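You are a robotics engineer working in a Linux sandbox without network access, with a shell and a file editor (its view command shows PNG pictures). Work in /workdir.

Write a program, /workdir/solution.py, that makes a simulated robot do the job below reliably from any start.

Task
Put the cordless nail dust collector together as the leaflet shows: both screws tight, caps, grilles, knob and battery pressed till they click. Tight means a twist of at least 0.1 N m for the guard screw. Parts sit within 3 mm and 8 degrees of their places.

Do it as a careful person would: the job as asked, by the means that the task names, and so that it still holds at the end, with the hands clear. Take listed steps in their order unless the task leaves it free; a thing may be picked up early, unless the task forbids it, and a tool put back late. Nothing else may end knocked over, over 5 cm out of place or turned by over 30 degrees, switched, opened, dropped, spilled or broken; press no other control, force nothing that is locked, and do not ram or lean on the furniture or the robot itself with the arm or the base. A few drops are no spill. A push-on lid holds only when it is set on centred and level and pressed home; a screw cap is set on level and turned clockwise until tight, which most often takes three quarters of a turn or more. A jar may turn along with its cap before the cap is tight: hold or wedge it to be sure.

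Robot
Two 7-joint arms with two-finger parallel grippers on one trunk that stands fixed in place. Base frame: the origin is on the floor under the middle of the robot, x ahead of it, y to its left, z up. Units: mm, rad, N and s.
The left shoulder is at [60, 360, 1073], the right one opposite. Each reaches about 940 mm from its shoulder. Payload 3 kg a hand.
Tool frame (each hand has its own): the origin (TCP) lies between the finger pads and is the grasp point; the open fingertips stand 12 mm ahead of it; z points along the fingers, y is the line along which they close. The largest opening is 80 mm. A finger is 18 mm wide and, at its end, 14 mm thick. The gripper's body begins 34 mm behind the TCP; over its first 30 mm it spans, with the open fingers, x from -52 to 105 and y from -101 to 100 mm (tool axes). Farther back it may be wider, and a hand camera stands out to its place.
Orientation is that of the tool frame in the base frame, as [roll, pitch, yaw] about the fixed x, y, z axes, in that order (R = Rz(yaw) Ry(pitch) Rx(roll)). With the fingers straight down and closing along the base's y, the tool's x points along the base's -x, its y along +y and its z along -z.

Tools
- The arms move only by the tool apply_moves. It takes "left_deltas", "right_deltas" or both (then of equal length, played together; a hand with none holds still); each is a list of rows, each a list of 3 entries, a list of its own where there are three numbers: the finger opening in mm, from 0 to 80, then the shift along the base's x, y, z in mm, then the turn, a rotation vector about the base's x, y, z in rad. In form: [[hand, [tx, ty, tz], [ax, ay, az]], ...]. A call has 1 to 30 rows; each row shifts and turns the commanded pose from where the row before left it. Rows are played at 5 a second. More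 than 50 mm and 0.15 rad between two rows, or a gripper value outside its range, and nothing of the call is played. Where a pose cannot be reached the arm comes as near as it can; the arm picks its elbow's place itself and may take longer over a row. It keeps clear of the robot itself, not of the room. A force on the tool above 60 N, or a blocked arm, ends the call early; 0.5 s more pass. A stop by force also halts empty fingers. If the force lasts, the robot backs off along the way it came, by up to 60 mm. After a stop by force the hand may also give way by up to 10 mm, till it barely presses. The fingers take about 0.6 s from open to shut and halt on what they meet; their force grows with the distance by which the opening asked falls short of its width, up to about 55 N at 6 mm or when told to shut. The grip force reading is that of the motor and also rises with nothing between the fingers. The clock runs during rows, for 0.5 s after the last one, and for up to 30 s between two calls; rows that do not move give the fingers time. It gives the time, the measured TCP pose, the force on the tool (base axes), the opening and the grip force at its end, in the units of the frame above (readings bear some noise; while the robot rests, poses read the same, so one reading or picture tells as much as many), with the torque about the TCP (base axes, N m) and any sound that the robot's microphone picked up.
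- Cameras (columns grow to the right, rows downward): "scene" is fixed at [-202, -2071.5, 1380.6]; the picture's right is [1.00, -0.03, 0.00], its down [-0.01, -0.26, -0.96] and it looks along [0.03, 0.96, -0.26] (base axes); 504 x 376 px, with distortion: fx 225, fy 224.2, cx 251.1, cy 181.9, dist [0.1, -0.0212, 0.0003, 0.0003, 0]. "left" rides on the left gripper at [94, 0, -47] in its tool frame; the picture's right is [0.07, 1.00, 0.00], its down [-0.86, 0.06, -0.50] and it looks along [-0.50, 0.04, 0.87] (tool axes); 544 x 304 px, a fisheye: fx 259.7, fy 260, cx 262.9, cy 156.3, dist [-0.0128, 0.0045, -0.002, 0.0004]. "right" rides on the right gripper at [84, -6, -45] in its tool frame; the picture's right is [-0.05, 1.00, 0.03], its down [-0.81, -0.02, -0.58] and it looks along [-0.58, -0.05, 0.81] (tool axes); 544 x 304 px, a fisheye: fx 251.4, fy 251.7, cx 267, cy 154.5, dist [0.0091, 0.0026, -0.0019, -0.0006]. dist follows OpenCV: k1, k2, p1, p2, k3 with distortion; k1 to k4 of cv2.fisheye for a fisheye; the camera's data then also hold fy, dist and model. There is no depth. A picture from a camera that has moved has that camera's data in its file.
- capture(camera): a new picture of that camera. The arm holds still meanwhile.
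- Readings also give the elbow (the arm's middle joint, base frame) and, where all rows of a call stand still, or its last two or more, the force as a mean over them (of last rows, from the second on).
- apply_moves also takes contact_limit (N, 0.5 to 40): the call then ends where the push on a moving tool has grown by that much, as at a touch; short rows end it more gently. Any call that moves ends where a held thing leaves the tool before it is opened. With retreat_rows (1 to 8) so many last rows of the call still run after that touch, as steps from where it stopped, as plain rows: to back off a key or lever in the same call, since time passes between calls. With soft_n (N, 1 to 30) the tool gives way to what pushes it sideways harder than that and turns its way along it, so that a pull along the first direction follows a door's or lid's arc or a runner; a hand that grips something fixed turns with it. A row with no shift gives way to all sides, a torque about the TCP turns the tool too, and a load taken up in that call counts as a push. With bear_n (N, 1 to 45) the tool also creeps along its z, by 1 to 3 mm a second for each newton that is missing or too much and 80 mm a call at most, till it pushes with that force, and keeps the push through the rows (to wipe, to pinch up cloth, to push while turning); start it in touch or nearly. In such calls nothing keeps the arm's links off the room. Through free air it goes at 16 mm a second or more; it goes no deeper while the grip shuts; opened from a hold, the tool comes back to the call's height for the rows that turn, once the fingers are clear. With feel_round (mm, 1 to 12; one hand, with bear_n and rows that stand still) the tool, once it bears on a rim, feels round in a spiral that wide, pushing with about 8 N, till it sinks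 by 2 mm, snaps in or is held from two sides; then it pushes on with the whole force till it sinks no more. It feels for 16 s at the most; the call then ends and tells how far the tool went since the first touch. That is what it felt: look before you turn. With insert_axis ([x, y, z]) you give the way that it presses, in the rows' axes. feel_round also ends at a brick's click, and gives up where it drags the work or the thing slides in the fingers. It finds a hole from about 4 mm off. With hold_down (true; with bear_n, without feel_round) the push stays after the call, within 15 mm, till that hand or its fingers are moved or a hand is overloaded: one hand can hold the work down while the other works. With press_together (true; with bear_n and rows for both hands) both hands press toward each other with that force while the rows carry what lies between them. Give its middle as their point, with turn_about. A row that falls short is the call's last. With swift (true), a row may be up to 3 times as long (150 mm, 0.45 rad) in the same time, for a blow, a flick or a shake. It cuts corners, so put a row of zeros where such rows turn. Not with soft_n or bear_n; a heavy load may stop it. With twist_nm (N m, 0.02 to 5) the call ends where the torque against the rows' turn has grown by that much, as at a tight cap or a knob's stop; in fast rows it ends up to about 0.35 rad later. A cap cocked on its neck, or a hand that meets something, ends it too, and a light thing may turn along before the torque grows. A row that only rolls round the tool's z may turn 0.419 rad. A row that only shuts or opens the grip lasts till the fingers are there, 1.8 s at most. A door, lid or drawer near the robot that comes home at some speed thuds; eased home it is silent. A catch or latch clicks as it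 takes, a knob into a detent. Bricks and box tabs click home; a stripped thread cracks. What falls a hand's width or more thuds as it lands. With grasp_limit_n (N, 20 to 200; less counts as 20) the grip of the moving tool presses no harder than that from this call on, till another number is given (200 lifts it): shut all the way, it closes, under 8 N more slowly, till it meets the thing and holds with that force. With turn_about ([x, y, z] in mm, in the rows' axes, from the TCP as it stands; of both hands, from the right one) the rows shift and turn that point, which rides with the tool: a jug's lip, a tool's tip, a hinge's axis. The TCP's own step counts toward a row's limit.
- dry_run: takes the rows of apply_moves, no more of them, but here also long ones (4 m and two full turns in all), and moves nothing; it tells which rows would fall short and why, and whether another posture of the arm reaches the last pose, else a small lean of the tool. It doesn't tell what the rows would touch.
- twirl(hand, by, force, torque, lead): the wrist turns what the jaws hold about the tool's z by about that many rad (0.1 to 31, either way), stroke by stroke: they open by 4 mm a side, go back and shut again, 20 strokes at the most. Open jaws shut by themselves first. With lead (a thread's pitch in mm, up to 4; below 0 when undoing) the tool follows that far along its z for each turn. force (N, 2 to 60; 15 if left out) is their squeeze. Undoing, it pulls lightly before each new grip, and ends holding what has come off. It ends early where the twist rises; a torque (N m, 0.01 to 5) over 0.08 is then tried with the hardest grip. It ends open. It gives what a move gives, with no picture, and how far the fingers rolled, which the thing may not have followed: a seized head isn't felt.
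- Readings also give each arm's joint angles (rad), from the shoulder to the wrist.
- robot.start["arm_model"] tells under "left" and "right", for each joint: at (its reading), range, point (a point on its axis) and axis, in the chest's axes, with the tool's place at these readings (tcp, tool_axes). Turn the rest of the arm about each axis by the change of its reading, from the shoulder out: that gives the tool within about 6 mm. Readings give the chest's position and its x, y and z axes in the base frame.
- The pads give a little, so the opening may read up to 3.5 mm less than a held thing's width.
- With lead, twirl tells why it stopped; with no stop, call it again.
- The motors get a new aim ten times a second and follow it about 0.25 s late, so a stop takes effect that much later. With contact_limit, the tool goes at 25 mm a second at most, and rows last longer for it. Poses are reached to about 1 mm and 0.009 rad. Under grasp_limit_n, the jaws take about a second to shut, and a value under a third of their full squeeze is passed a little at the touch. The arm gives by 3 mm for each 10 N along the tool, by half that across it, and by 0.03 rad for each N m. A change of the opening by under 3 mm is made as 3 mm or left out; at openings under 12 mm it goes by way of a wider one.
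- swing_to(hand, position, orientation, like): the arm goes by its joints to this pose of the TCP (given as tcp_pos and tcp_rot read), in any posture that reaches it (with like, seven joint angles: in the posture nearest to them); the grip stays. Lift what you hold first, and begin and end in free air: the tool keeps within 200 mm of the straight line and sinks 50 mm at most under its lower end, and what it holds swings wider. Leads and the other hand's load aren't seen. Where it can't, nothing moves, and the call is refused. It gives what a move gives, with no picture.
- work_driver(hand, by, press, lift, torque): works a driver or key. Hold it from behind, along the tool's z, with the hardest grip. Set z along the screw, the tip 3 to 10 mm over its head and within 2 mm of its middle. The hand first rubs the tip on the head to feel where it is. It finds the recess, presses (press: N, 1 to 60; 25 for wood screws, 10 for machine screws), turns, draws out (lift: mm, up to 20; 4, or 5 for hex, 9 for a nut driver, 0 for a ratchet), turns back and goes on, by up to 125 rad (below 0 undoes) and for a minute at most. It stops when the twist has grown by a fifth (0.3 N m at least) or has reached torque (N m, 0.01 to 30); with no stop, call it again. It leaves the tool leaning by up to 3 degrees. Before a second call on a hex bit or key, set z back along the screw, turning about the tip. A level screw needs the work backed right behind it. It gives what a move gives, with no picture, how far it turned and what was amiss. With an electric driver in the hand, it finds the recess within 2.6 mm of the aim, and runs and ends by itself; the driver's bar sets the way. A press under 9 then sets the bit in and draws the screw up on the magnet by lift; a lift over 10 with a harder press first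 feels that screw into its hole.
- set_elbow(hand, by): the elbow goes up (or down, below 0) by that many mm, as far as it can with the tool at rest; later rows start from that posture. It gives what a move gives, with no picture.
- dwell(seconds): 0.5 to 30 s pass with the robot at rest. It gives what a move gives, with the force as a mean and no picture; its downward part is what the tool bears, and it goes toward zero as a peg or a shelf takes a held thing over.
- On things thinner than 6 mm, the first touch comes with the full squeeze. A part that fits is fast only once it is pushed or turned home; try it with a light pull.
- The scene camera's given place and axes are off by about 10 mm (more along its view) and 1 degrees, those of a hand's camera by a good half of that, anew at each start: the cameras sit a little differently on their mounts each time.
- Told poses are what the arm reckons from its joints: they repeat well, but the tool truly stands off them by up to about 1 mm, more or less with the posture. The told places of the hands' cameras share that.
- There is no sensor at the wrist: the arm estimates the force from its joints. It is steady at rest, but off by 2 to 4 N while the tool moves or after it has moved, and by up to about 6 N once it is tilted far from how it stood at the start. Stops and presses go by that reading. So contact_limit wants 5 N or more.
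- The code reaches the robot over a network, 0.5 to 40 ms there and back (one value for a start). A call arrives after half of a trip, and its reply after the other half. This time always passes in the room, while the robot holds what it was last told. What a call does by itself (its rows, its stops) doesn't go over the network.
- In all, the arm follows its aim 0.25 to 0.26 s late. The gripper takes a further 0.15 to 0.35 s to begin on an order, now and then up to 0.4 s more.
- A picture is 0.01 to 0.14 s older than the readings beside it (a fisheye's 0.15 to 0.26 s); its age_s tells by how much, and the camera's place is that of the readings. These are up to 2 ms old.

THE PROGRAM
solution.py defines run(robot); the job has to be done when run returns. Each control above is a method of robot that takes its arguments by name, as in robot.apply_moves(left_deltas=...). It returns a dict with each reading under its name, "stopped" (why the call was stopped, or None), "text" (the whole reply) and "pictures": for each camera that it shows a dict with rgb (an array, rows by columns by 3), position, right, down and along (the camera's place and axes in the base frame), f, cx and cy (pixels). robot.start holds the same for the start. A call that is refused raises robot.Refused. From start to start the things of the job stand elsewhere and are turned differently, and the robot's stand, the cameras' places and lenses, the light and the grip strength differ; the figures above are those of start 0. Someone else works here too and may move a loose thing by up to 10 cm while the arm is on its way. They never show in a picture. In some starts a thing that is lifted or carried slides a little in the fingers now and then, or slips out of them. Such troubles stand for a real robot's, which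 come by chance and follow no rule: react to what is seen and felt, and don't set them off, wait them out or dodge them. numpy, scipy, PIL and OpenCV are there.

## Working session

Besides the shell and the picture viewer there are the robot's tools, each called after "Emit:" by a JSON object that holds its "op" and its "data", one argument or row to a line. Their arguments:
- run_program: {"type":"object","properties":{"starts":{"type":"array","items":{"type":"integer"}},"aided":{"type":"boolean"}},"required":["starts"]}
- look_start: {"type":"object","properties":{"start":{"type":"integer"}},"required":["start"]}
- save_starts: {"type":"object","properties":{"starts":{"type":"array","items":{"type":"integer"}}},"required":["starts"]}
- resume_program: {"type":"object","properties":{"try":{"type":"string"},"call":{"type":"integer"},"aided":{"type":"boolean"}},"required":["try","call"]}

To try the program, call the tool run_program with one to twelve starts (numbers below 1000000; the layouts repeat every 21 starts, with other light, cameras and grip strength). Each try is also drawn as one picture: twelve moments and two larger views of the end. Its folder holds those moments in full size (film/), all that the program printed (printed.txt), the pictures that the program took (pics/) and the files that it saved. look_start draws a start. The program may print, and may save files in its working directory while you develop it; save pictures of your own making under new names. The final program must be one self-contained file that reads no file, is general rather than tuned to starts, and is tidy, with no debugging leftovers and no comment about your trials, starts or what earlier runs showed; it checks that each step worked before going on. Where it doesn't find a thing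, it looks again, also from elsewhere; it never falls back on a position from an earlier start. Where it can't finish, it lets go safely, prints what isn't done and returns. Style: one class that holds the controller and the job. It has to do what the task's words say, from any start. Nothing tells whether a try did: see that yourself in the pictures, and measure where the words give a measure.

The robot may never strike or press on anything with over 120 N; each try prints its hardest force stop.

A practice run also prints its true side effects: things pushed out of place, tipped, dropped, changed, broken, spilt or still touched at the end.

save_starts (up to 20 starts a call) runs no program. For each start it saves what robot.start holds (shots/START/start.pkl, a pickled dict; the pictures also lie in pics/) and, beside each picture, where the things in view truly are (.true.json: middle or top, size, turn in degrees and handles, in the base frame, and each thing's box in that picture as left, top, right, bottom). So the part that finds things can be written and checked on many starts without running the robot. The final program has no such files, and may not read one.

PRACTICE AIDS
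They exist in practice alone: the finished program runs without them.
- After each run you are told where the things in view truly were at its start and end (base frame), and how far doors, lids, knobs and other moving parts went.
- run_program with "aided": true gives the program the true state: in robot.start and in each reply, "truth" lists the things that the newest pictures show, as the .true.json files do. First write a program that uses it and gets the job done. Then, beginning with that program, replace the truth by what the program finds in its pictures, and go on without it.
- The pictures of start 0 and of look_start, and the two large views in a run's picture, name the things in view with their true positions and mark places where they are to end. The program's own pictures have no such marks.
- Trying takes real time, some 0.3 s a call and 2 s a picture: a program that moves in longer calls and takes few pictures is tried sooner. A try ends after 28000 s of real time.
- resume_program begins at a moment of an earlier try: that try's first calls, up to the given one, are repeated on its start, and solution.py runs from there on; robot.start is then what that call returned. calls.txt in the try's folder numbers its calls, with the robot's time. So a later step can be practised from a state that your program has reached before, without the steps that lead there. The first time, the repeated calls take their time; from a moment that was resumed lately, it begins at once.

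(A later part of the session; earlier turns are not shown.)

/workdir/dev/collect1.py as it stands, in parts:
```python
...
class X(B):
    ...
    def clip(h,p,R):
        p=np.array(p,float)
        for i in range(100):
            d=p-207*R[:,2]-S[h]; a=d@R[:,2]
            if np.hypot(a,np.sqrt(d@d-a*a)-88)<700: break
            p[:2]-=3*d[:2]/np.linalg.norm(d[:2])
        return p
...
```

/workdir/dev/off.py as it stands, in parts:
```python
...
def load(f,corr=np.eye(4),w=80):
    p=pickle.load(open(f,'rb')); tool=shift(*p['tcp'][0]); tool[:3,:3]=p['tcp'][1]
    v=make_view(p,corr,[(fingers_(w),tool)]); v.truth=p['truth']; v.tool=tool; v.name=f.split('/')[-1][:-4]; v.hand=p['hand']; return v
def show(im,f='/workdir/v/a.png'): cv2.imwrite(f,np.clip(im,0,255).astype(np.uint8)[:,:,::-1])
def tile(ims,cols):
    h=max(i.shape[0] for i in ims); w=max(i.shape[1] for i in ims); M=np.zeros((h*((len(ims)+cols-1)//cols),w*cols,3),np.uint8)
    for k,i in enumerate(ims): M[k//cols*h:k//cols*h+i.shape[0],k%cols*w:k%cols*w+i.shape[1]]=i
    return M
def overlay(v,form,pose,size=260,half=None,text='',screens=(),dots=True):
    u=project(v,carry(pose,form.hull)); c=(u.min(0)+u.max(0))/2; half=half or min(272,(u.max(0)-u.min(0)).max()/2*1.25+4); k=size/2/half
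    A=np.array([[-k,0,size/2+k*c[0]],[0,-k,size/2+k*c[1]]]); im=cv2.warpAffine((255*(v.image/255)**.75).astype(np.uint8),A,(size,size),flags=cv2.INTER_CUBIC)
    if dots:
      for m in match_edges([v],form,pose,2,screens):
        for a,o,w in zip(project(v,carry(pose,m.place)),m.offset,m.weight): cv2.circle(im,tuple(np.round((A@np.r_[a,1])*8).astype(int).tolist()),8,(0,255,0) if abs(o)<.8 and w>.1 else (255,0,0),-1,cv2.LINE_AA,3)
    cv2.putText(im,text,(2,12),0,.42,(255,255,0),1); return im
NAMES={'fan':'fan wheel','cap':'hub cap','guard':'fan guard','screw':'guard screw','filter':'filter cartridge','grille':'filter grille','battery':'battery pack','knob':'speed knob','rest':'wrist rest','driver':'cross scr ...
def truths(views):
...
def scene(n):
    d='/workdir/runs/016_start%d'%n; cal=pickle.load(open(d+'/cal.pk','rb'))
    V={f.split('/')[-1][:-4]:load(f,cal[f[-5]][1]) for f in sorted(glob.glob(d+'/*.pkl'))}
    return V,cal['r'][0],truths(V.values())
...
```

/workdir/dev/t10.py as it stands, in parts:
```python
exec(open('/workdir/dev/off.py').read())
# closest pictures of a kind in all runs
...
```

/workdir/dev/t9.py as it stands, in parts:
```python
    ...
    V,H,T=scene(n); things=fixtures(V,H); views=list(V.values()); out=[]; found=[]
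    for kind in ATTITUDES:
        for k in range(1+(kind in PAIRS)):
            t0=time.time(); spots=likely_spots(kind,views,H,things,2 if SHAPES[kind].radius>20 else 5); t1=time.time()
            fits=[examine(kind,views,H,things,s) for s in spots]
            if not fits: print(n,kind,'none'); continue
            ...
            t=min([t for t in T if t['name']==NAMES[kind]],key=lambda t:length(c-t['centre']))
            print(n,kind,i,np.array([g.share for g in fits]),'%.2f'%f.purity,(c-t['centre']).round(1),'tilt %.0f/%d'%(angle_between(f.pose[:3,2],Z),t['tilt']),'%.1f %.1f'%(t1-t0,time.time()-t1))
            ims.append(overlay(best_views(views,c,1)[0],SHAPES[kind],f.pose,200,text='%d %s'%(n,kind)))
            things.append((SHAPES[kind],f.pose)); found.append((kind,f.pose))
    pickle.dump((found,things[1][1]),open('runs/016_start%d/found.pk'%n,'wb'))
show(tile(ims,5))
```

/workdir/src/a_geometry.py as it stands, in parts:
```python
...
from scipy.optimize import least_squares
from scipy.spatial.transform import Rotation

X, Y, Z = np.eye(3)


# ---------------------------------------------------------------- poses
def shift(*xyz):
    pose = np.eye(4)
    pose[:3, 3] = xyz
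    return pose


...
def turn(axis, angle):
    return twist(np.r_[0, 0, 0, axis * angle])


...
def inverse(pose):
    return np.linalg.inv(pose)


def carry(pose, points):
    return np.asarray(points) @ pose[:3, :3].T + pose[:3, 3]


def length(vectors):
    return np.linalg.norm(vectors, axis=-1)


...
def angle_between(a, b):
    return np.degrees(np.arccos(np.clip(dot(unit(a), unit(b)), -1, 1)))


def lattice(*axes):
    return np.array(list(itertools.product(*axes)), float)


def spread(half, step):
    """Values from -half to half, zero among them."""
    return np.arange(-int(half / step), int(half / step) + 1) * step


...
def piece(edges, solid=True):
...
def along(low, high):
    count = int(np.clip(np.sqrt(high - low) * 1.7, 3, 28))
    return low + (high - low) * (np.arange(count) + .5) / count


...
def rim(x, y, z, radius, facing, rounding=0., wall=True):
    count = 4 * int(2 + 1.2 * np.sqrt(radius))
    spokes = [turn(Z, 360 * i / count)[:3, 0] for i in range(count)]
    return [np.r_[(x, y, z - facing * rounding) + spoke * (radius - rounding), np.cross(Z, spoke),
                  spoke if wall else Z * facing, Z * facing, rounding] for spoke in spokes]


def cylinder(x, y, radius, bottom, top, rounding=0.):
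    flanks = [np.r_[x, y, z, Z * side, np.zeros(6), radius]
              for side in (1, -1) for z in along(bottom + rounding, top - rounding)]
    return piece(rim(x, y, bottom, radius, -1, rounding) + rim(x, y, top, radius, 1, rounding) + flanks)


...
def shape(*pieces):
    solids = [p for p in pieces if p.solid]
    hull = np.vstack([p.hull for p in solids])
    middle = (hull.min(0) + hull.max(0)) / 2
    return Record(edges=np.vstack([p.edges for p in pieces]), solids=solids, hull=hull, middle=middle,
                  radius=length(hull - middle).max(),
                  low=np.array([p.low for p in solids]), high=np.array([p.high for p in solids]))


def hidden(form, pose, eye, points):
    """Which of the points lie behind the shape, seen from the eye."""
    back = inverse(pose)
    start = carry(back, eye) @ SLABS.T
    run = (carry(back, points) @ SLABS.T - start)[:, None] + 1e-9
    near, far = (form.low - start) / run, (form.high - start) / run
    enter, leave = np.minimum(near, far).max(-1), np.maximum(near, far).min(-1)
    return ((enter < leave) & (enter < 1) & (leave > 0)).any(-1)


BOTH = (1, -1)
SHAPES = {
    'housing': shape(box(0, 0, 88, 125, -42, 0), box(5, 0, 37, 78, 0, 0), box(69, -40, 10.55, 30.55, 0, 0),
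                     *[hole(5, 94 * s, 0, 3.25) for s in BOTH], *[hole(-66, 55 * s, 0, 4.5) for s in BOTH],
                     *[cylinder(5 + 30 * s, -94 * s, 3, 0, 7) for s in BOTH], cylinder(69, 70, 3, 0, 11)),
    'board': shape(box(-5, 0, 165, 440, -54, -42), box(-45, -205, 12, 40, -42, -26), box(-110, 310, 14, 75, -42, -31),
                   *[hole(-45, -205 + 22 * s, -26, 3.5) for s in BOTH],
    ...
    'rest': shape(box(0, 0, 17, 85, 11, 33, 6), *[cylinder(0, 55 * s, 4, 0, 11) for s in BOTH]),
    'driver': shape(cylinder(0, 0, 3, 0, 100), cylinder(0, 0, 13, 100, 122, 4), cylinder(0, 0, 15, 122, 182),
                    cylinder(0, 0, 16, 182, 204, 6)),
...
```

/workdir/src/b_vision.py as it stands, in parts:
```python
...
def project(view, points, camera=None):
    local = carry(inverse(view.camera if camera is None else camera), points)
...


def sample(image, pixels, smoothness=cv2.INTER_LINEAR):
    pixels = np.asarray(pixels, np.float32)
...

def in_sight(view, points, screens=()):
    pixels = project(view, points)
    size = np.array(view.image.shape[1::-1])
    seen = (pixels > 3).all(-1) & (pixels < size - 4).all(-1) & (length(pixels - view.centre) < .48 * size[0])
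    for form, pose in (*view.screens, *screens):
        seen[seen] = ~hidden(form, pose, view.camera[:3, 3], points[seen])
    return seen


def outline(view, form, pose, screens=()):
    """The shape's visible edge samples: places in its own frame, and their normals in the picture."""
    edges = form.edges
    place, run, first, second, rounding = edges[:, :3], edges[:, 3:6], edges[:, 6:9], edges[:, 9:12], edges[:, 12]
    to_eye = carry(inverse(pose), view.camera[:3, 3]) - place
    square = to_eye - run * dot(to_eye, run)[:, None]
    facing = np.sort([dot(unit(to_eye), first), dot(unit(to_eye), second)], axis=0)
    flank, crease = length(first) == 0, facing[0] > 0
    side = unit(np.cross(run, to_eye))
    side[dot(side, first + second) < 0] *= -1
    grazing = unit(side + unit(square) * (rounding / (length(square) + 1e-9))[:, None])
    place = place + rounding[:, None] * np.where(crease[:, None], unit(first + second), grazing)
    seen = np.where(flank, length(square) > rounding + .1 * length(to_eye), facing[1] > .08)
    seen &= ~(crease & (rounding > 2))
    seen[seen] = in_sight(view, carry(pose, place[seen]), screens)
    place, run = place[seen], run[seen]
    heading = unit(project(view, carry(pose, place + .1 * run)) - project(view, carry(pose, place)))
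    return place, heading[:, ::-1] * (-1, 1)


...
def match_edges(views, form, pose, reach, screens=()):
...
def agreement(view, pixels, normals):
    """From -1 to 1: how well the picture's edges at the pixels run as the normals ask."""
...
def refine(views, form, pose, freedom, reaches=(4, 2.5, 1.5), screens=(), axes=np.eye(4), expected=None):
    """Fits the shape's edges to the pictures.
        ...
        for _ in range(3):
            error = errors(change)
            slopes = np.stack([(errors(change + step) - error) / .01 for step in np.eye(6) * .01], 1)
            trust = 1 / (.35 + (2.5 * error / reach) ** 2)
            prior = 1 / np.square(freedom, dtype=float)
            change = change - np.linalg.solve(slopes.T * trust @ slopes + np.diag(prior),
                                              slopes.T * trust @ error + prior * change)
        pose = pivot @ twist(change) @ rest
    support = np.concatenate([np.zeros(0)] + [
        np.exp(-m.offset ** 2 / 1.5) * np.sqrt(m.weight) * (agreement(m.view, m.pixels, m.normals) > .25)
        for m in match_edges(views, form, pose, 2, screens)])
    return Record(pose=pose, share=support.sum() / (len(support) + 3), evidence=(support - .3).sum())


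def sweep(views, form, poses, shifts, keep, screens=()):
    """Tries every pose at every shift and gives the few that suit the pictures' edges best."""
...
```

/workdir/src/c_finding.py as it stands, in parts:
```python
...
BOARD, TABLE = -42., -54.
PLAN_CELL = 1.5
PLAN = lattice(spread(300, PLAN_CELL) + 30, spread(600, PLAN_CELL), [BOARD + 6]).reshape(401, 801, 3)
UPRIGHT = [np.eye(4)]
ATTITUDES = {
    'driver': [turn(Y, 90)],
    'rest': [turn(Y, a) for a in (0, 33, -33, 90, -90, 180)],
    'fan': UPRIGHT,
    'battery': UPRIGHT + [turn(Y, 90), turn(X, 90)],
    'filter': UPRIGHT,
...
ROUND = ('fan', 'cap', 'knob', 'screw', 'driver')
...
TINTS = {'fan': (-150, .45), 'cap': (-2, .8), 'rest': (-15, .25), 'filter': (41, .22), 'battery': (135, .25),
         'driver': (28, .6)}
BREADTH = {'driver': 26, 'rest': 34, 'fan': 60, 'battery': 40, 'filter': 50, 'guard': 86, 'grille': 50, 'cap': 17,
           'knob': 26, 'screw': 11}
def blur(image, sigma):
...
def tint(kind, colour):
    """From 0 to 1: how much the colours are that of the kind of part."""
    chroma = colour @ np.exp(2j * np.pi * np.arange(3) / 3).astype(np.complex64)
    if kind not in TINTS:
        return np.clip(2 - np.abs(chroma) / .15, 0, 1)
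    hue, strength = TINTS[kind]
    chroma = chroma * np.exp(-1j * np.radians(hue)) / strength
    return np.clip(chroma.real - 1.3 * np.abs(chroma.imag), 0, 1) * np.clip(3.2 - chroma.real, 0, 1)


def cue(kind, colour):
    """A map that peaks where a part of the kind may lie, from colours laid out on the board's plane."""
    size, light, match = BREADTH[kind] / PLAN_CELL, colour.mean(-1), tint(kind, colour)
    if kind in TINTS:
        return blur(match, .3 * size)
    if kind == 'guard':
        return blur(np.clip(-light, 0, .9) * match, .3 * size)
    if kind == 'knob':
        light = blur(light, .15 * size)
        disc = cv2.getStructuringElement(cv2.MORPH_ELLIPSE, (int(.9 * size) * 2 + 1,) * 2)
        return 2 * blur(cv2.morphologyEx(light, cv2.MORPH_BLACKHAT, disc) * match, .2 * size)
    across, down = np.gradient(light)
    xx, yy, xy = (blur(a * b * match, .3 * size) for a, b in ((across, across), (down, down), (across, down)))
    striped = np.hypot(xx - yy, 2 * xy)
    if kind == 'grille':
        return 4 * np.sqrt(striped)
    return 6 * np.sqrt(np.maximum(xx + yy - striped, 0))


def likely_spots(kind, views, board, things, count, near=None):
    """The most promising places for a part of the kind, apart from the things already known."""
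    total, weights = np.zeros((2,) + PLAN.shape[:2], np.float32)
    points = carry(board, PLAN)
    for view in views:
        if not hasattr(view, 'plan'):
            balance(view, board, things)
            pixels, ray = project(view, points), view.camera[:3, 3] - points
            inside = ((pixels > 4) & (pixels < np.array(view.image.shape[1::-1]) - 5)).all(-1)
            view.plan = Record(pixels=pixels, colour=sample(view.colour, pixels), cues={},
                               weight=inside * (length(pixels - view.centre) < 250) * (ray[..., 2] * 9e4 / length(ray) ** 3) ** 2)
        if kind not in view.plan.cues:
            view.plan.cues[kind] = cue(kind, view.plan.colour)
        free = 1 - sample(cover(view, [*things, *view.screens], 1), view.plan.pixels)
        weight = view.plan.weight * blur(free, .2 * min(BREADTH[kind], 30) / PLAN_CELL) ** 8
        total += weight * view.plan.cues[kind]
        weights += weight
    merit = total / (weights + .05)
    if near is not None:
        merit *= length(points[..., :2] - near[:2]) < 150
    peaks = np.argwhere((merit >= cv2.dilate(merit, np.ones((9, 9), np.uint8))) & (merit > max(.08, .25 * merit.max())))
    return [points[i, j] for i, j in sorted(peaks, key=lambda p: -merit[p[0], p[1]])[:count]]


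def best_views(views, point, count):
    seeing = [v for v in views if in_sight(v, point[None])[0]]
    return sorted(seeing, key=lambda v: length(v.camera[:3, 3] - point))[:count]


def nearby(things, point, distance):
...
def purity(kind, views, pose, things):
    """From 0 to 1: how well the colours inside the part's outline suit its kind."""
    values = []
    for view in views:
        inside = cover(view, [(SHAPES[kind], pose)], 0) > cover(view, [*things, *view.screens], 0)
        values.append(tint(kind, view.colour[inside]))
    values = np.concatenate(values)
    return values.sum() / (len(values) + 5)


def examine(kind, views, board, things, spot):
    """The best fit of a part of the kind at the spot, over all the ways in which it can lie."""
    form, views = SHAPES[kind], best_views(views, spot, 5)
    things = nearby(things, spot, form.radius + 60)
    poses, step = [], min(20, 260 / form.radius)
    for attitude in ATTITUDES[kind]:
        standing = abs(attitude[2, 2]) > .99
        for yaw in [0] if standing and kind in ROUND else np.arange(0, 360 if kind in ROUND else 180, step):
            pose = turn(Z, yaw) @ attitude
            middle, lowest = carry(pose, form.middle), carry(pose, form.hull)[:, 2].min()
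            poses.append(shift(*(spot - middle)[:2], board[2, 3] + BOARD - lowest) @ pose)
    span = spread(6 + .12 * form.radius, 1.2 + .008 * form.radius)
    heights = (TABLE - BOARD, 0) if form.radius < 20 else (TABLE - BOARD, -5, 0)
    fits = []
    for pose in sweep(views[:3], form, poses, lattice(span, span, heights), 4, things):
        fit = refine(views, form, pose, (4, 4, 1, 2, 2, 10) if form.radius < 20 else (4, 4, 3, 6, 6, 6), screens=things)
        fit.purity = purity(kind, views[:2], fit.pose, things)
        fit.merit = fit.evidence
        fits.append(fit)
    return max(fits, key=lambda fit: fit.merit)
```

```bash
cd /workdir
python - <<'E'
import pickle,numpy as np
np.set_printoptions(precision=2,suppress=True,linewidth=170)
s=pickle.load(open('shots/0/start.pkl','rb'))
for h in ('left','right'): print(np.degrees(s['arm_model'][h]['range']).round().tolist())
print([k for k in s])
E
cat > dev/t11.py <<'E'
exec(open('/workdir/dev/off.py').read())
ims=[]
for n in (0,2):
    V,H,T=scene(n); t=[t for t in T if 'driver' in t['name']][0]
    pose=shift(*t['centre'])@turn(Z,t['yaw']); v=best_views(V.values(),pose[:3,3]+[0,40,0],1)[0]
    P=carry(pose,lattice(np.arange(-25,25,.2),np.arange(112,-112,-.2),[0])[:,[1,0,2]].reshape(250,-1,3)); im=np.clip(sample(v.image,project(v,P),cv2.INTER_CUBIC)*1.4,0,255).astype(np.uint8)
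    for x in range(0,211,10): cv2.line(im,(50+5*x,0),(50+5*x,25),(255,255,0),1); cv2.putText(im,str(x),(52+5*x,22),0,.35,(255,255,0)); 
    for y in range(0,250,25): im[y,::10]=(255,255,0)
    ims.append(im)
row=[]
for n in (1,3,4,7,8,9,10):
    V,H,T=scene(n)
    for t in [t for t in T if 'guard screw' in t['name']][:2]:
        c=np.array(t['centre'],float); v=best_views([v for v in V.values() if in_sight(v,c[None],[(SHAPES['housing'],H)])[0]],c,1)[0]; d=length(v.camera[:3,3]-c)
        row.append(overlay(v,shape(box(0,0,1,1,-1,1)),shift(*c),160,half=16*255/d,text='%d %s %d'%(n,v.name,d),dots=False))
show(np.vstack(ims+[tile(row,7)]))
E
python dev/t11.py
```

```text
[[-164.0, 164.0], [-99.0, 99.0], [-164.0, 164.0], [6.0, 174.0], [-164.0, 164.0], [-33.0, 179.0], [-209.0, 119.0]]
[[-164.0, 164.0], [-99.0, 99.0], [-164.0, 164.0], [6.0, 174.0], [-164.0, 164.0], [-33.0, 179.0], [-209.0, 119.0]]
['stopped', 'text', 'time_s', 'left_tcp_pos', 'left_tcp_rot', 'left_ft_force', 'left_moment', 'left_width', 'left_grip_force', 'left_joint angles', 'left_elbow', 'right_tcp_pos', 'right_tcp_rot', 'right_ft_force', 'right_moment', 'right_width', 'right_grip_force', 'right_joint angles', 'right_elbow', 'chest position', 'chest axes', 'pictures', 'arm_model']
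```

View /workdir/v/a.png

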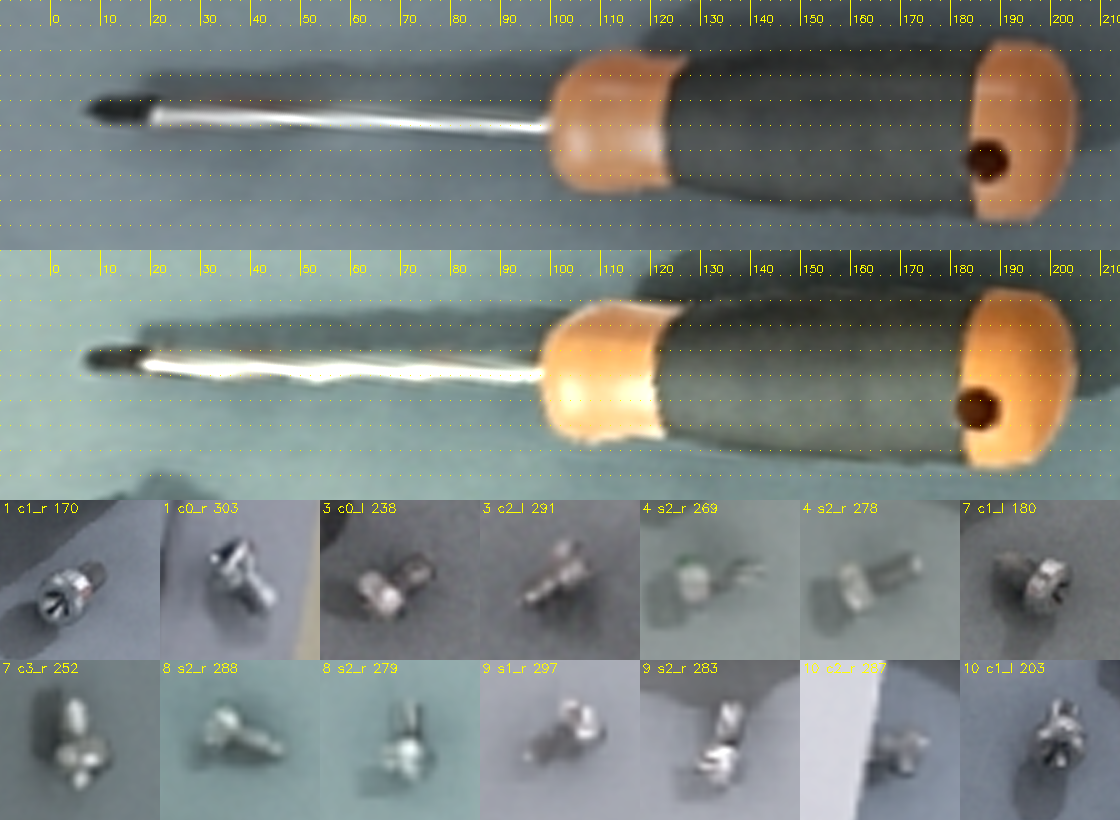

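```bash
cd /workdir && python - <<'E'
import re
s=open('src/a_geometry.py').read()
s=s.replace('''def cylinder(x, y, radius, bottom, top, rounding=0.):
    flanks = [np.r_[x, y, z, Z * side, np.zeros(6), radius]
              for side in (1, -1) for z in along(bottom + rounding, top - rounding)]
    return piece(rim(x, y, bottom, radius, -1, rounding) + rim(x, y, top, radius, 1, rounding) + flanks)
''','''def cylinder(x, y, radius, bottom, top, rounding=0., widening=0.):
    flanks = [np.r_[x, y, z, Z * side, np.zeros(6), radius + widening * (z - bottom) / (top - bottom)]
              for side in BOTH for z in along(bottom + rounding, top - rounding)]
    return piece(rim(x, y, bottom, radius, -1, rounding) + rim(x, y, top, radius + widening, 1, rounding) + flanks)
''')
s=s.replace('''    return Record(edges=np.vstack([p.edges for p in pieces]), solids=solids, hull=hull, middle=middle,
                  radius=length(hull - middle).max(),
''','''    pieces = solids + [p for p in pieces if not p.solid]
    return Record(edges=np.vstack([p.edges for p in pieces]), solids=solids, hull=hull, middle=middle,
                  owner=np.repeat(np.arange(len(pieces)), [len(p.edges) for p in pieces]),
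                  radius=length(hull - middle).max(),
''')
s=s.replace('''"""Which of the points lie behind the shape, seen from the eye."""''','''"""For each point and each solid piece of the shape: whether the piece hides the point from the eye."""''')
s=s.replace("return ((enter < leave) & (enter < 1) & (leave > 0)).any(-1)","return (enter < leave) & (enter < 1) & (leave > 0)")
s=s.replace("BOTH = (1, -1)\nSHAPES","SHAPES").replace("X, Y, Z = np.eye(3)\n","X, Y, Z = np.eye(3)\nBOTH = (1, -1)\n")
s=s[:s.index("    'driver': shape(")]+"""    'driver': shape(cylinder(0, 0, 1, 0, 4, 0, 2), cylinder(0, 0, 3, 4, 98), cylinder(0, 0, 13.3, 98, 128, 6),
                    cylinder(0, 0, 13, 123, 150, 0, 3), cylinder(0, 0, 16, 145, 184, 2.1, 1),
                    cylinder(0, 0, 17, 174, 204, 10)),
}
"""
open('src/a_geometry.py','w').write(s)
s=open('src/b_vision.py').read()
s=s.replace("seen[seen] = ~hidden(form, pose, view.camera[:3, 3], points[seen])","seen[seen] = ~hidden(form, pose, view.camera[:3, 3], points[seen]).any(-1)")
s=s.replace("""    seen[seen] = in_sight(view, carry(pose, place[seen]), screens)
""","""    others = form.owner[seen, None] != np.arange(len(form.solids))
    seen[seen] = ~(hidden(form, pose, view.camera[:3, 3], carry(pose, place[seen])) & others).any(-1)
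    seen[seen] = in_sight(view, carry(pose, place[seen]), screens)
""")
s=s.replace("""    support = np.concatenate([np.zeros(0)] + [
        np.exp(-m.offset ** 2 / 1.5) * np.sqrt(m.weight) * (agreement(m.view, m.pixels, m.normals) > .25)
        for m in match_edges(views, form, pose, 2, screens)])
    return Record(pose=pose, share=support.sum() / (len(support) + 3), evidence=(support - .3).sum())
""","""    support = extent = 0
    for m in match_edges(views, form, pose, 2, screens):
        room = 1 / np.exp(-cdist(m.pixels, m.pixels, 'sqeuclidean') / 3).sum(1)
        support += room @ (np.exp(-m.offset ** 2 / 1.5) * np.sqrt(m.weight) * (agreement(m.view, m.pixels, m.normals) > .25))
        extent += room.sum()
    return Record(pose=pose, share=support / (extent + 3), evidence=support - .3 * extent)
""")
open('src/b_vision.py','w').write(s)
s=open('src/a_geometry.py').read()
s=s.replace("from scipy.spatial.transform","from scipy.spatial.distance import cdist\nfrom scipy.spatial.transform")
open('src/a_geometry.py','w').write(s)
s=open('src/c_finding.py').read()
s=s.replace("PLAN = lattice(spread(300, PLAN_CELL) + 30, spread(600, PLAN_CELL), [BOARD + 6]).reshape(401, 801, 3)","PLAN = lattice(spread(270, PLAN_CELL) + 20, spread(600, PLAN_CELL), [BOARD + 6]).reshape(361, 801, 3)")
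s=s.replace("        return blur(match, .3 * size)\n","        return blur(match, .3 * size) - cv2.blur(match, (int(2.5 * size),) * 2)\n")
s=s.replace("merit = total / (weights + .05)","merit = total / (weights + .05) * (PLAN[..., 0] > -215)")
s=s.replace("cv2.dilate(merit, np.ones((9, 9), np.uint8))","cv2.dilate(merit, np.ones((BREADTH[kind] + 4,) * 2, np.uint8))")
s=s[:s.index("def examine")]+'''def resting(form, pose, spot, level):
    """The pose moved so that the shape's middle is over the spot and its lowest point at the level."""
    return shift(*(spot - carry(pose, form.middle))[:2], level - carry(pose, form.hull)[:, 2].min()) @ pose


def examine(kind, views, board, things, spot):
    """The best fit of a part of the kind at the spot, over all the ways in which it can lie."""
    form, views = SHAPES[kind], best_views(views, spot, 5, things)
    things, small = nearby(things, spot, form.radius + 60), form.radius < 20
    local = carry(inverse(board), spot) + 5 * X
    beyond = np.abs(local[:2]) - (165, 440)
    downhill = board[:3, beyond.argmax()] * np.sign(local[beyond.argmax()])
    grounds = [(BOARD, 0)] * int(beyond.max() < 20) + [(TABLE, 0)] * int(beyond.max() > -5)
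    grounds += [(TABLE, 17)] * int(not small and -15 < beyond.max() < form.radius)
    span, fits = spread(6 + .15 * form.radius, 1.2 + .01 * form.radius), []
    for attitude, (level, slope) in itertools.product(ATTITUDES[kind], grounds):
        yaws = np.arange(0, 360 if kind in ROUND else 180, min(20, 300 / form.radius))
        poses = [resting(form, turn(np.cross(Z, downhill), slope) @ turn(Z, yaw) @ attitude, spot, board[2, 3] + level)
                 for yaw in ([0] if kind in ROUND and abs(attitude[2, 2]) > .99 else yaws)]
        if form.radius > 60:
            poses = sorted(poses, key=lambda pose: -purity(kind, views[:2], pose, []))[:16]
        for pose in sweep(views[:3], form, poses, lattice(span, span, [0]), 2, things):
            fits.append(refine(views, form, pose, (4, 4, .7, 1, 1, 10) if small else (4, 4, 3, 5, 5, 6), screens=things))
    fit = max(fits, key=lambda fit: fit.evidence)
    fit.purity = purity(kind, views[:2], fit.pose, things)
    fit.merit = fit.evidence
    return fit
'''
s=s.replace('''def best_views(views, point, count):
    seeing = [v for v in views if in_sight(v, point[None])[0]]''','''def best_views(views, point, count, things=()):
    seeing = [v for v in views if in_sight(v, point + lattice(*[spread(6, 6)] * 3), things).mean() > .3]''')
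s=s.replace("""    values = []
    for view in views:
        inside =""","""    values = [np.zeros(0)]
    for view in views:
        inside =""")
s=s.replace("""    if kind not in TINTS:
        return np.clip(2 - np.abs(chroma) / .15, 0, 1)""","""    if kind not in TINTS:
        return np.clip(2 - np.abs(chroma) / .15, 0, 1) * (np.clip(-colour.mean(-1), 0, 1) if kind == 'guard' else 1)""")
s=s.replace("""    if kind == 'guard':
        return blur(np.clip(-light, 0, .9) * match, .3 * size)
""","").replace("    if kind in TINTS:\n        return blur(match","    if kind in TINTS or kind == 'guard':\n        return blur(match")
s=s.replace("""    'driver': [turn(Y, 90)],
""","").replace(""",
         'driver': (28, .6)}""","}").replace("'driver': 26, ","")
open('src/c_finding.py','w').write(s)
s=open('dev/t9.py').read()
s=s.replace("    for kind in ATTITUDES:","""    form=SHAPES['driver']; vs=best_views(views,carry(H,(-120,-290,-27)),4); t0=time.time()
    g=sweep(vs[:3],form,[H@shift(-120,-290,-28)@turn(Z,a)@turn(Y,88)@shift(0,0,-102) for a in spread(10,2)+90],lattice(spread(20,2),spread(20,2),[0]),3)
    f=max([refine(vs,form,p,(4,4,3,3,3,3)) for p in g],key=lambda f:f.evidence); t=[t for t in T if 'driver' in t['name']][0]
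    print(n,'driver %.2f %.1f'%(f.share,angle_between(f.pose[:3,2],Z)),carry(f.pose,form.middle)-t['centre'],carry(inverse(H)@f.pose,form.middle)); things.append((form,f.pose)); found.append(('driver',f.pose))
    for kind in ATTITUDES:""")
s=s.replace("            print(n,kind,i,","            bad=length((c-t['centre'])*[1,1,.6])>2.5 or abs(angle_between(f.pose[:3,2],Z)-t['tilt'])>6 or f.share<.4\n            if bad: print(n,kind,i,np.array([g.merit for g in fits]).round(),").replace("            ims.append(","            if bad: ims.append(").replace("tile(ims,5)","tile(ims,7)").replace(",200,text",",170,text").replace("best_views(views,c,1)","best_views(views,c,1,things[:1])")
open('dev/t9.py','w').write(s)
E
time python dev/t9.py 0 1 2 3 4 5 6 7 8 9 10 18
```

```text
0 driver 0.66 84.5 [ 0.44  4.24 -3.54] [-118.84 -285.69  -33.04]
0 rest 0 [26. 21.] [0.4  0.36] 0.72 [-3.8 45.8 -0.5] tilt 87/90 1.0 3.9
0 battery 0 [42.] [0.42] 0.56 [-1.4 -5.4  0.6] tilt 91/90 0.3 0.7
0 grille 0 [206.  93.] [0.67 0.43] 1.00 [-9.3  2.2 -0.5] tilt 20/20 0.1 1.1
0 screw 4 [ 3.  0. -0. -1.  6.] [0.37 0.29 0.27 0.26 0.4 ] 0.97 [-5.1  2.3  1.7] tilt 179/74 0.3 0.6
0 screw 0 [ 3.  0. -0. -1.  1.] [0.37 0.29 0.27 0.26 0.31] 0.94 [-3.3  2.2 -0.7] tilt 74/74 0.1 0.7
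1 driver 0.65 87.3 [-1.01  3.91 -3.2 ] [-120.4  -285.8   -28.37]
1 rest 0 [30. 20.] [0.43 0.42] 0.72 [-43.   10.4   0.1] tilt 5/0 0.8 3.8
1 guard 0 [  54. -187.] [0.36 0.05] 0.77 [15.5 14.4 -9.1] tilt 1/0 0.4 1.5
1 screw 2 [-11.  -6.  11.   3.   5.] [0.13 0.2  0.4  0.34 0.39] 0.99 [-4.9  7.2  1.4] tilt 179/74 0.3 0.6
2 driver 0.61 88.4 [-0.66  2.99 -1.78] [-119.79 -286.52  -29.13]
2 rest 0 [56. 37.] [0.51 0.45] 0.62 [-49.5  -6.4  -2. ] tilt 3/2 0.8 2.1
2 grille 0 [305. 290.] [0.65 0.78] 1.00 [-6.8  5.7  0.2] tilt 1/0 0.4 0.6
2 grille 0 [290. 152.] [0.78 0.48] 1.00 [ 0.7 -2.5 -1.7] tilt 1/0 0.1 0.6
2 screw 2 [ 2.  6.  6. -1. -3.] [0.34 0.46 0.36 0.26 0.23] 0.98 [ 1.8  0.5 -0.4] tilt 74/74 0.3 0.6
2 screw 1 [ 2.  6. -1.  2. -3.] [0.34 0.46 0.26 0.31 0.23] 0.83 [-175.7  -92.5    0.3] tilt 74/74 0.1 0.6
3 driver 0.67 86.8 [-0.76  4.32 -5.17] [-120.79 -285.02  -28.87]
3 rest 0 [66. 26.] [0.55 0.42] 0.61 [-26.   38.4  -1.7] tilt 1/0 0.8 2.0
3 screw 1 [ 1.  4.  1.  3. -7.] [0.31 0.36 0.3  0.33 0.09] 0.95 [  20.1 -448.7   -2.3] tilt 74/74 0.3 0.6
3 screw 2 [ 1.  1.  3. -7. -2.] [0.31 0.3  0.33 0.09 0.26] 0.89 [  42.9 -209.7   -1.7] tilt 74/74 0.1 0.6
4 driver 0.50 89.4 [ 1.02  3.76 -4.71] [-119.74 -285.2   -30.22]
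4 rest 1 [31. 40.] [0.46 0.5 ] 0.75 [ 6.5 46.3 -0.6] tilt 0/0 0.8 4.1
4 guard 0 [273. -88.] [0.57 0.07] 0.62 [-1.9  2.  -1.1] tilt 0/0 0.4 0.8
4 grille 1 [275. 301.] [0.73 0.78] 1.00 [ 1.  -2.1 -2.1] tilt 1/0 0.4 0.6
4 cap 1 [34. 36.] [0.64 0.72] 0.81 [-2.5  0.9 -0.9] tilt 0/0 0.3 0.3
4 screw 2 [ 3. -3.  4. -5. -2.] [0.34 0.23 0.35 0.12 0.24] 0.98 [-0.8  3.2  2.3] tilt 179/74 0.3 0.6
5 driver 0.64 89.2 [-0.24  3.62 -1.87] [-119.19 -285.85  -31.41]
5 rest 1 [11. 77.] [0.36 0.6 ] 0.64 [-22.9  35.6  -0.9] tilt 46/0 0.9 2.1
5 battery 0 [54.] [0.49] 0.75 [-3.2 -5.8  1.8] tilt 88/90 0.3 0.4
5 guard 0 [  -5. -108.] [0.29 0.19] 0.65 [19.5  5.5 -8.5] tilt 2/0 0.4 1.3
5 grille 0 [213. -10.] [0.64 0.28] 1.00 [-8.4 -0.9  1.3] tilt 1/0 0.1 0.6
5 screw 2 [-2. -3.  2.  2.  2.] [0.26 0.23 0.32 0.32 0.31] 0.97 [12.8 -0.2  0.8] tilt 74/74 0.3 0.7
5 screw 3 [-2. -3.  2.  2.  0.] [0.26 0.23 0.32 0.31 0.29] 0.97 [-100.6  -17.4   -1.2] tilt 74/74 0.1 0.7
6 driver 0.58 87.1 [ 0.86  3.53 -5.32] [-119.04 -286.16  -29.25]
6 rest 0 [35. 33.] [0.44 0.42] 0.78 [-0.2 47.3 -7.5] tilt 25/0 0.8 3.0
6 fan 0 [129.  78.] [0.71 0.55] 0.88 [-2.6  0.7  3. ] tilt 1/0 0.3 0.2
6 battery 0 [7.] [0.32] 0.30 [-13.3  16.    0.3] tilt 95/90 0.3 0.4
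6 guard 0 [ 224. -160.] [0.51 0.08] 0.71 [ 1.4  5.7 -1.6] tilt 0/0 0.4 0.8
6 screw 1 [-2.  9.  2. -0. -4.] [0.23 0.42 0.43 0.27 0.2 ] 0.98 [ 3.5 -0.1 -2. ] tilt 74/74 0.3 0.7
6 screw 1 [-2.  2. -0. -4. -0.] [0.23 0.43 0.27 0.2  0.28] 0.58 [  1.1 -59.7 -13.6] tilt 74/74 0.1 0.7
7 driver 0.58 88.1 [-0.59  4.23 -5.03] [-120.93 -286.01  -30.14]
7 rest 1 [50. 53.] [0.55 0.52] 0.68 [ 11.8 -44.8   6.1] tilt 46/37 0.8 4.8
7 grille 1 [304. 356.] [0.62 0.76] 1.00 [ 0.9 -1.8 -4.2] tilt 1/0 0.4 0.6
7 grille 0 [304. -24.] [0.62 0.23] 1.00 [-1.1 -9.6 -3.4] tilt 1/0 0.1 0.5
7 screw 0 [ 8.  4. -5.  0. -1.] [0.38 0.35 0.22 0.29 0.25] 0.99 [-1.8  1.6  1. ] tilt 180/74 0.3 0.6
7 screw 0 [ 5.  4. -5.  0. -1.] [0.35 0.35 0.22 0.29 0.25] 0.97 [ 0.9 -0.2 -1.4] tilt 74/74 0.1 0.7
8 driver 0.57 87.7 [ 1.11  3.18 -1.08] [-120.05 -286.09  -29.1 ]
8 rest 0 [45. 18.] [0.49 0.38] 0.41 [ 1.7 57.1  1.4] tilt 35/0 0.9 2.2
8 battery 0 [41.] [0.42] 0.61 [-1.1  8.3  2.8] tilt 92/90 0.3 0.4
8 grille 0 [390. 264.] [0.78 0.76] 1.00 [ 2.7 -1.6  0.6] tilt 1/0 0.4 1.2
8 screw 1 [ 1.  5.  1. -3. -2.] [0.3  0.36 0.3  0.24 0.23] 0.98 [1.9 2.  2.5] tilt 74/74 0.3 0.7
8 screw 1 [ 1.  1. -3. -2. -2.] [0.3  0.3  0.24 0.23 0.19] 0.98 [ 3.6 -1.2  1.2] tilt 74/74 0.1 0.7
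9 driver 0.66 88.1 [-0.91  3.25 -4.69] [-120.96 -286.14  -28.39]
9 rest 1 [43. 45.] [0.45 0.46] 0.72 [-17.  -47.8   0.2] tilt 31/33 0.9 4.4
9 fan 0 [108.  97.] [0.64 0.6 ] 0.89 [-2.6  0.6  1.2] tilt 2/0 0.3 0.1
9 knob 3 [-18. -11.  -7.   4. -19.] [0.11 0.12 0.24 0.33 0.16] 0.98 [-16.8 274.7   5. ] tilt 90/0 0.5 0.7
9 screw 3 [  1.   0.   0.   2. -14.] [0.31 0.29 0.29 0.31 0.18] 0.97 [-161.5   97.3    1.7] tilt 74/74 0.3 0.6
9 screw 0 [  1.   0.   0. -14.  -2.] [0.31 0.29 0.29 0.18 0.26] 0.94 [-88.  -91.8   0.5] tilt 74/74 0.1 0.6
10 driver 0.62 88.6 [ 0.16  3.   -5.05] [-120.14 -285.76  -28.34]
10 rest 1 [63. 72.] [0.52 0.57] 0.89 [-18.3 -30.4   3.2] tilt 31/1 0.9 4.1
10 guard 0 [  45. -122.] [0.35 0.16] 0.77 [35.3 -2.1 -1.2] tilt 3/0 0.4 1.6
10 screw 3 [-7. -2. -0.  8. -2.] [0.16 0.25 0.26 0.39 0.26] 0.99 [ 1.6 -0.4 -0.5] tilt 74/74 0.2 0.8
10 screw 3 [-7. -2. -0.  5. -2.] [0.16 0.25 0.26 0.36 0.26] 0.95 [-2.5  1.7  2.5] tilt 180/74 0.1 0.8
18 driver 0.54 88.4 [ 0.27  5.46 -0.89] [-120.97 -285.89  -29.36]
18 rest 1 [10. 22.] [0.34 0.4 ] 0.36 [ 3.2 56.8  0.1] tilt 5/0 0.8 2.1
18 battery 0 [53.] [0.49] 0.61 [-0.3  4.9 -0.3] tilt 90/90 0.3 0.4
18 grille 0 [307.  30.] [0.68 0.35] 1.00 [ 2.9 -8.2  0.9] tilt 1/0 0.1 0.6
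18 screw 3 [-3.  3.  0.  9. -1.] [0.22 0.34 0.28 0.42 0.22] 0.98 [ 1.1  3.2 -0.6] tilt 73/74 0.2 0.6
18 screw 1 [-3.  3.  0. -1. -4.] [0.22 0.34 0.28 0.22 0.23] 0.93 [-60.8  12.5   0.1] tilt 74/74 0.1 0.6
real	2m57.267s
user	3m56.155s
sys	0m1.023s
```

View /workdir/v/a.png

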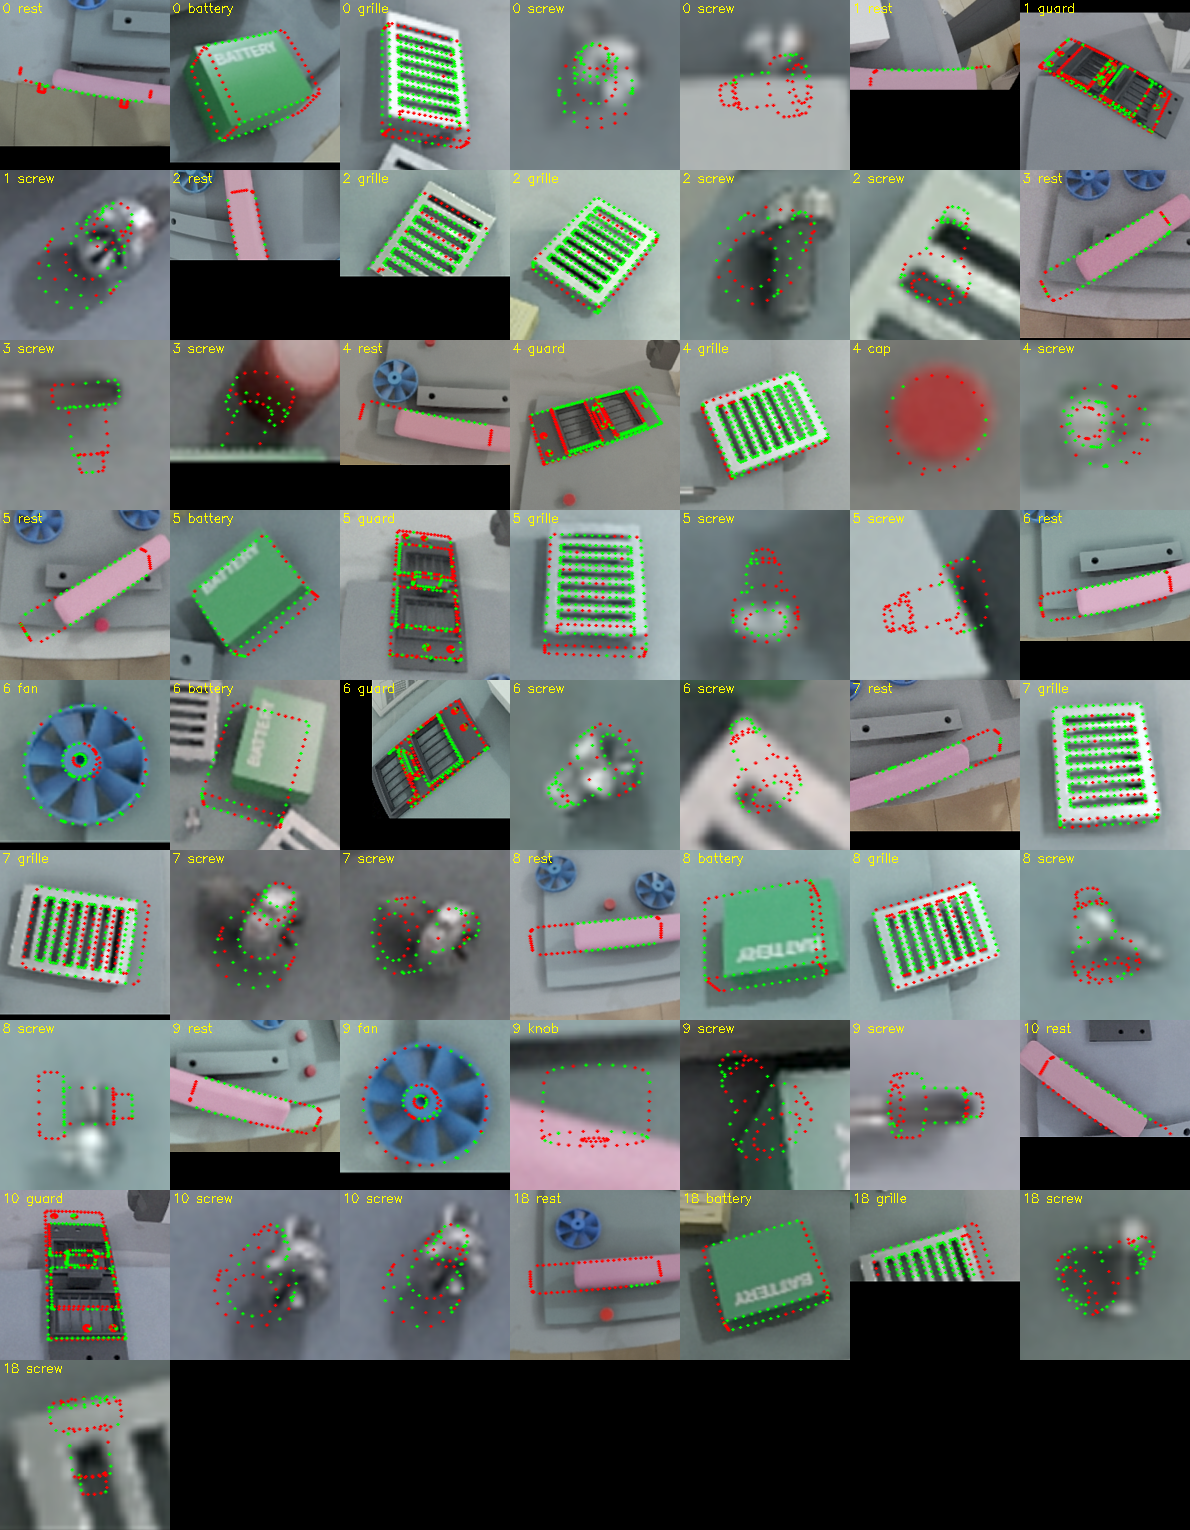

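```bash
cd /workdir && python - <<'E'
s=open('src/c_finding.py').read()
a=s.index("    peaks = np.argwhere("); b=s.index("def best_views")
s=s[:a]+'''    spots, floor = [], max(.08, .25 * merit.max())
    while len(spots) < count and merit.max() > floor:
        peak = np.unravel_index(merit.argmax(), merit.shape)
        around = length(points - points[peak]) < 1.6 * SHAPES[kind].radius
        labels = cv2.connectedComponents((around & (merit > .45 * merit.max())).astype(np.uint8))[1]
        blob = labels == labels[peak]
        spots.append(np.average(points[blob], 0, merit[blob] - (0 if kind in ('rest', 'guard') else .45 * merit.max())))
        merit[blob | (length(points - spots[-1]) < 1.2 * SHAPES[kind].radius)] = 0
    return spots


'''+s[b:]
s=s.replace("spread(6 + .15 * form.radius, 1.2 + .01 * form.radius)","spread(8 if small else 20, 1.2 + .01 * form.radius)")
open('src/c_finding.py','w').write(s)
s=open('dev/t9.py').read()
s=s.replace("    print(n,'driver %.2f %.1f'%(f.share,angle_between(f.pose[:3,2],Z)),carry(f.pose,form.middle)-t['centre'],carry(inverse(H)@f.pose,form.middle)); things","    things")
s=s.replace("            fits=[examine","""            if kind=='screw':
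                print(n,'screw ranks',[int(min(length((s-t['centre'])[:2]) for t in T if t['name']==NAMES[kind])) for s in likely_spots(kind,views,H,things,8)]); break
            fits=[examine""")
s=s.replace("[1,1,.6])>2.5","[1,1,.6])>4")
open('dev/t9.py','w').write(s)
E
cat > dev/par.sh <<'E'
export OMP_NUM_THREADS=1 OPENBLAS_NUM_THREADS=1
OUT=/workdir/v/p1.png python $1 0 1 2 3 4 5 > /tmp/p1.txt 2>&1 &
OUT=/workdir/v/p2.png python $1 6 7 8 9 10 18 > /tmp/p2.txt 2>&1; wait; cat /tmp/p1.txt /tmp/p2.txt
python -c "
import cv2,numpy as np
a=[cv2.imread('/workdir/v/p%d.png'%i) for i in (1,2)]; cv2.imwrite('/workdir/v/a.png',np.vstack(a))"
E
sed -i "s#def show(im,f='/workdir/v/a.png')#import os\ndef show(im,f=os.environ.get('OUT','/workdir/v/a.png'))#; s/^def tile(ims,cols):/def tile(ims,cols):\n    ims=ims or [np.zeros((1,170,3),np.uint8)]/" dev/off.py; time sh dev/par.sh dev/t9.py
```

```text
0 screw ranks [6, 197, 8, 63, 158, 4, 44, 98]
1 rest 0 [72.] [0.58] 0.95 [-0.8 -1.9 -0.8] tilt 17/0 0.9 1.1
1 screw ranks [4, 205, 292, 222, 704, 99, 158, 343]
2 rest 0 [63. 30.] [0.54 0.42] 0.67 [-42.4  -5.5  -2.3] tilt 2/2 0.8 2.1
2 knob 2 [-24. -19.   6.  -1. -20.] [0.15 0.17 0.34 0.28 0.17] 0.98 [211.3 -25.5   3.6] tilt 90/0 0.6 0.7
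2 screw ranks [3, 241, 46, 2, 41, 612, 129, 330]
3 rest 0 [73. 28.] [0.58 0.43] 0.65 [-23.7  35.4  -1.8] tilt 1/0 0.8 1.9
3 knob 3 [-20. -21.  -8.   3. -14.] [0.17 0.17 0.24 0.32 0.2 ] 0.96 [ 59.3 155.6   4.6] tilt 90/0 0.6 0.6
3 screw ranks [2, 455, 3, 208, 532, 247, 157, 180]
4 screw ranks [677, 124, 3, 902, 99, 2, 51, 58]
5 rest 1 [30. 77.] [0.47 0.6 ] 0.64 [-22.7  35.2  -0.7] tilt 47/0 0.9 2.1
5 screw ranks [5, 304, 98, 4, 260, 181, 112, 190]
6 screw ranks [160, 2, 41, 240, 298, 235, 102, 55]
7 screw ranks [2, 2, 381, 644, 177, 110, 181, 405]
8 rest 0 [40. 19.] [0.46 0.38] 0.40 [ 1.7 59.9  1.2] tilt 35/0 0.9 2.1
8 screw ranks [118, 2, 1, 92, 119, 312, 131, 434]
9 knob 3 [-20. -15. -16.   3. -15.] [0.08 0.12 0.19 0.32 0.19] 0.99 [-17.  274.1   4.9] tilt 90/0 0.6 0.6
9 screw ranks [132, 177, 0, 190, 261, 105, 2, 310]
10 screw ranks [100, 2, 36, 57, 687, 2, 63, 283]
18 rest 1 [ 8. 23.] [0.33 0.4 ] 0.36 [ 3.2 56.5  0.1] tilt 4/0 0.9 2.1
18 screw ranks [154, 3, 67, 231, 160, 294, 115, 84]
real	1m32.405s
user	2m57.598s
sys	0m1.957s
```

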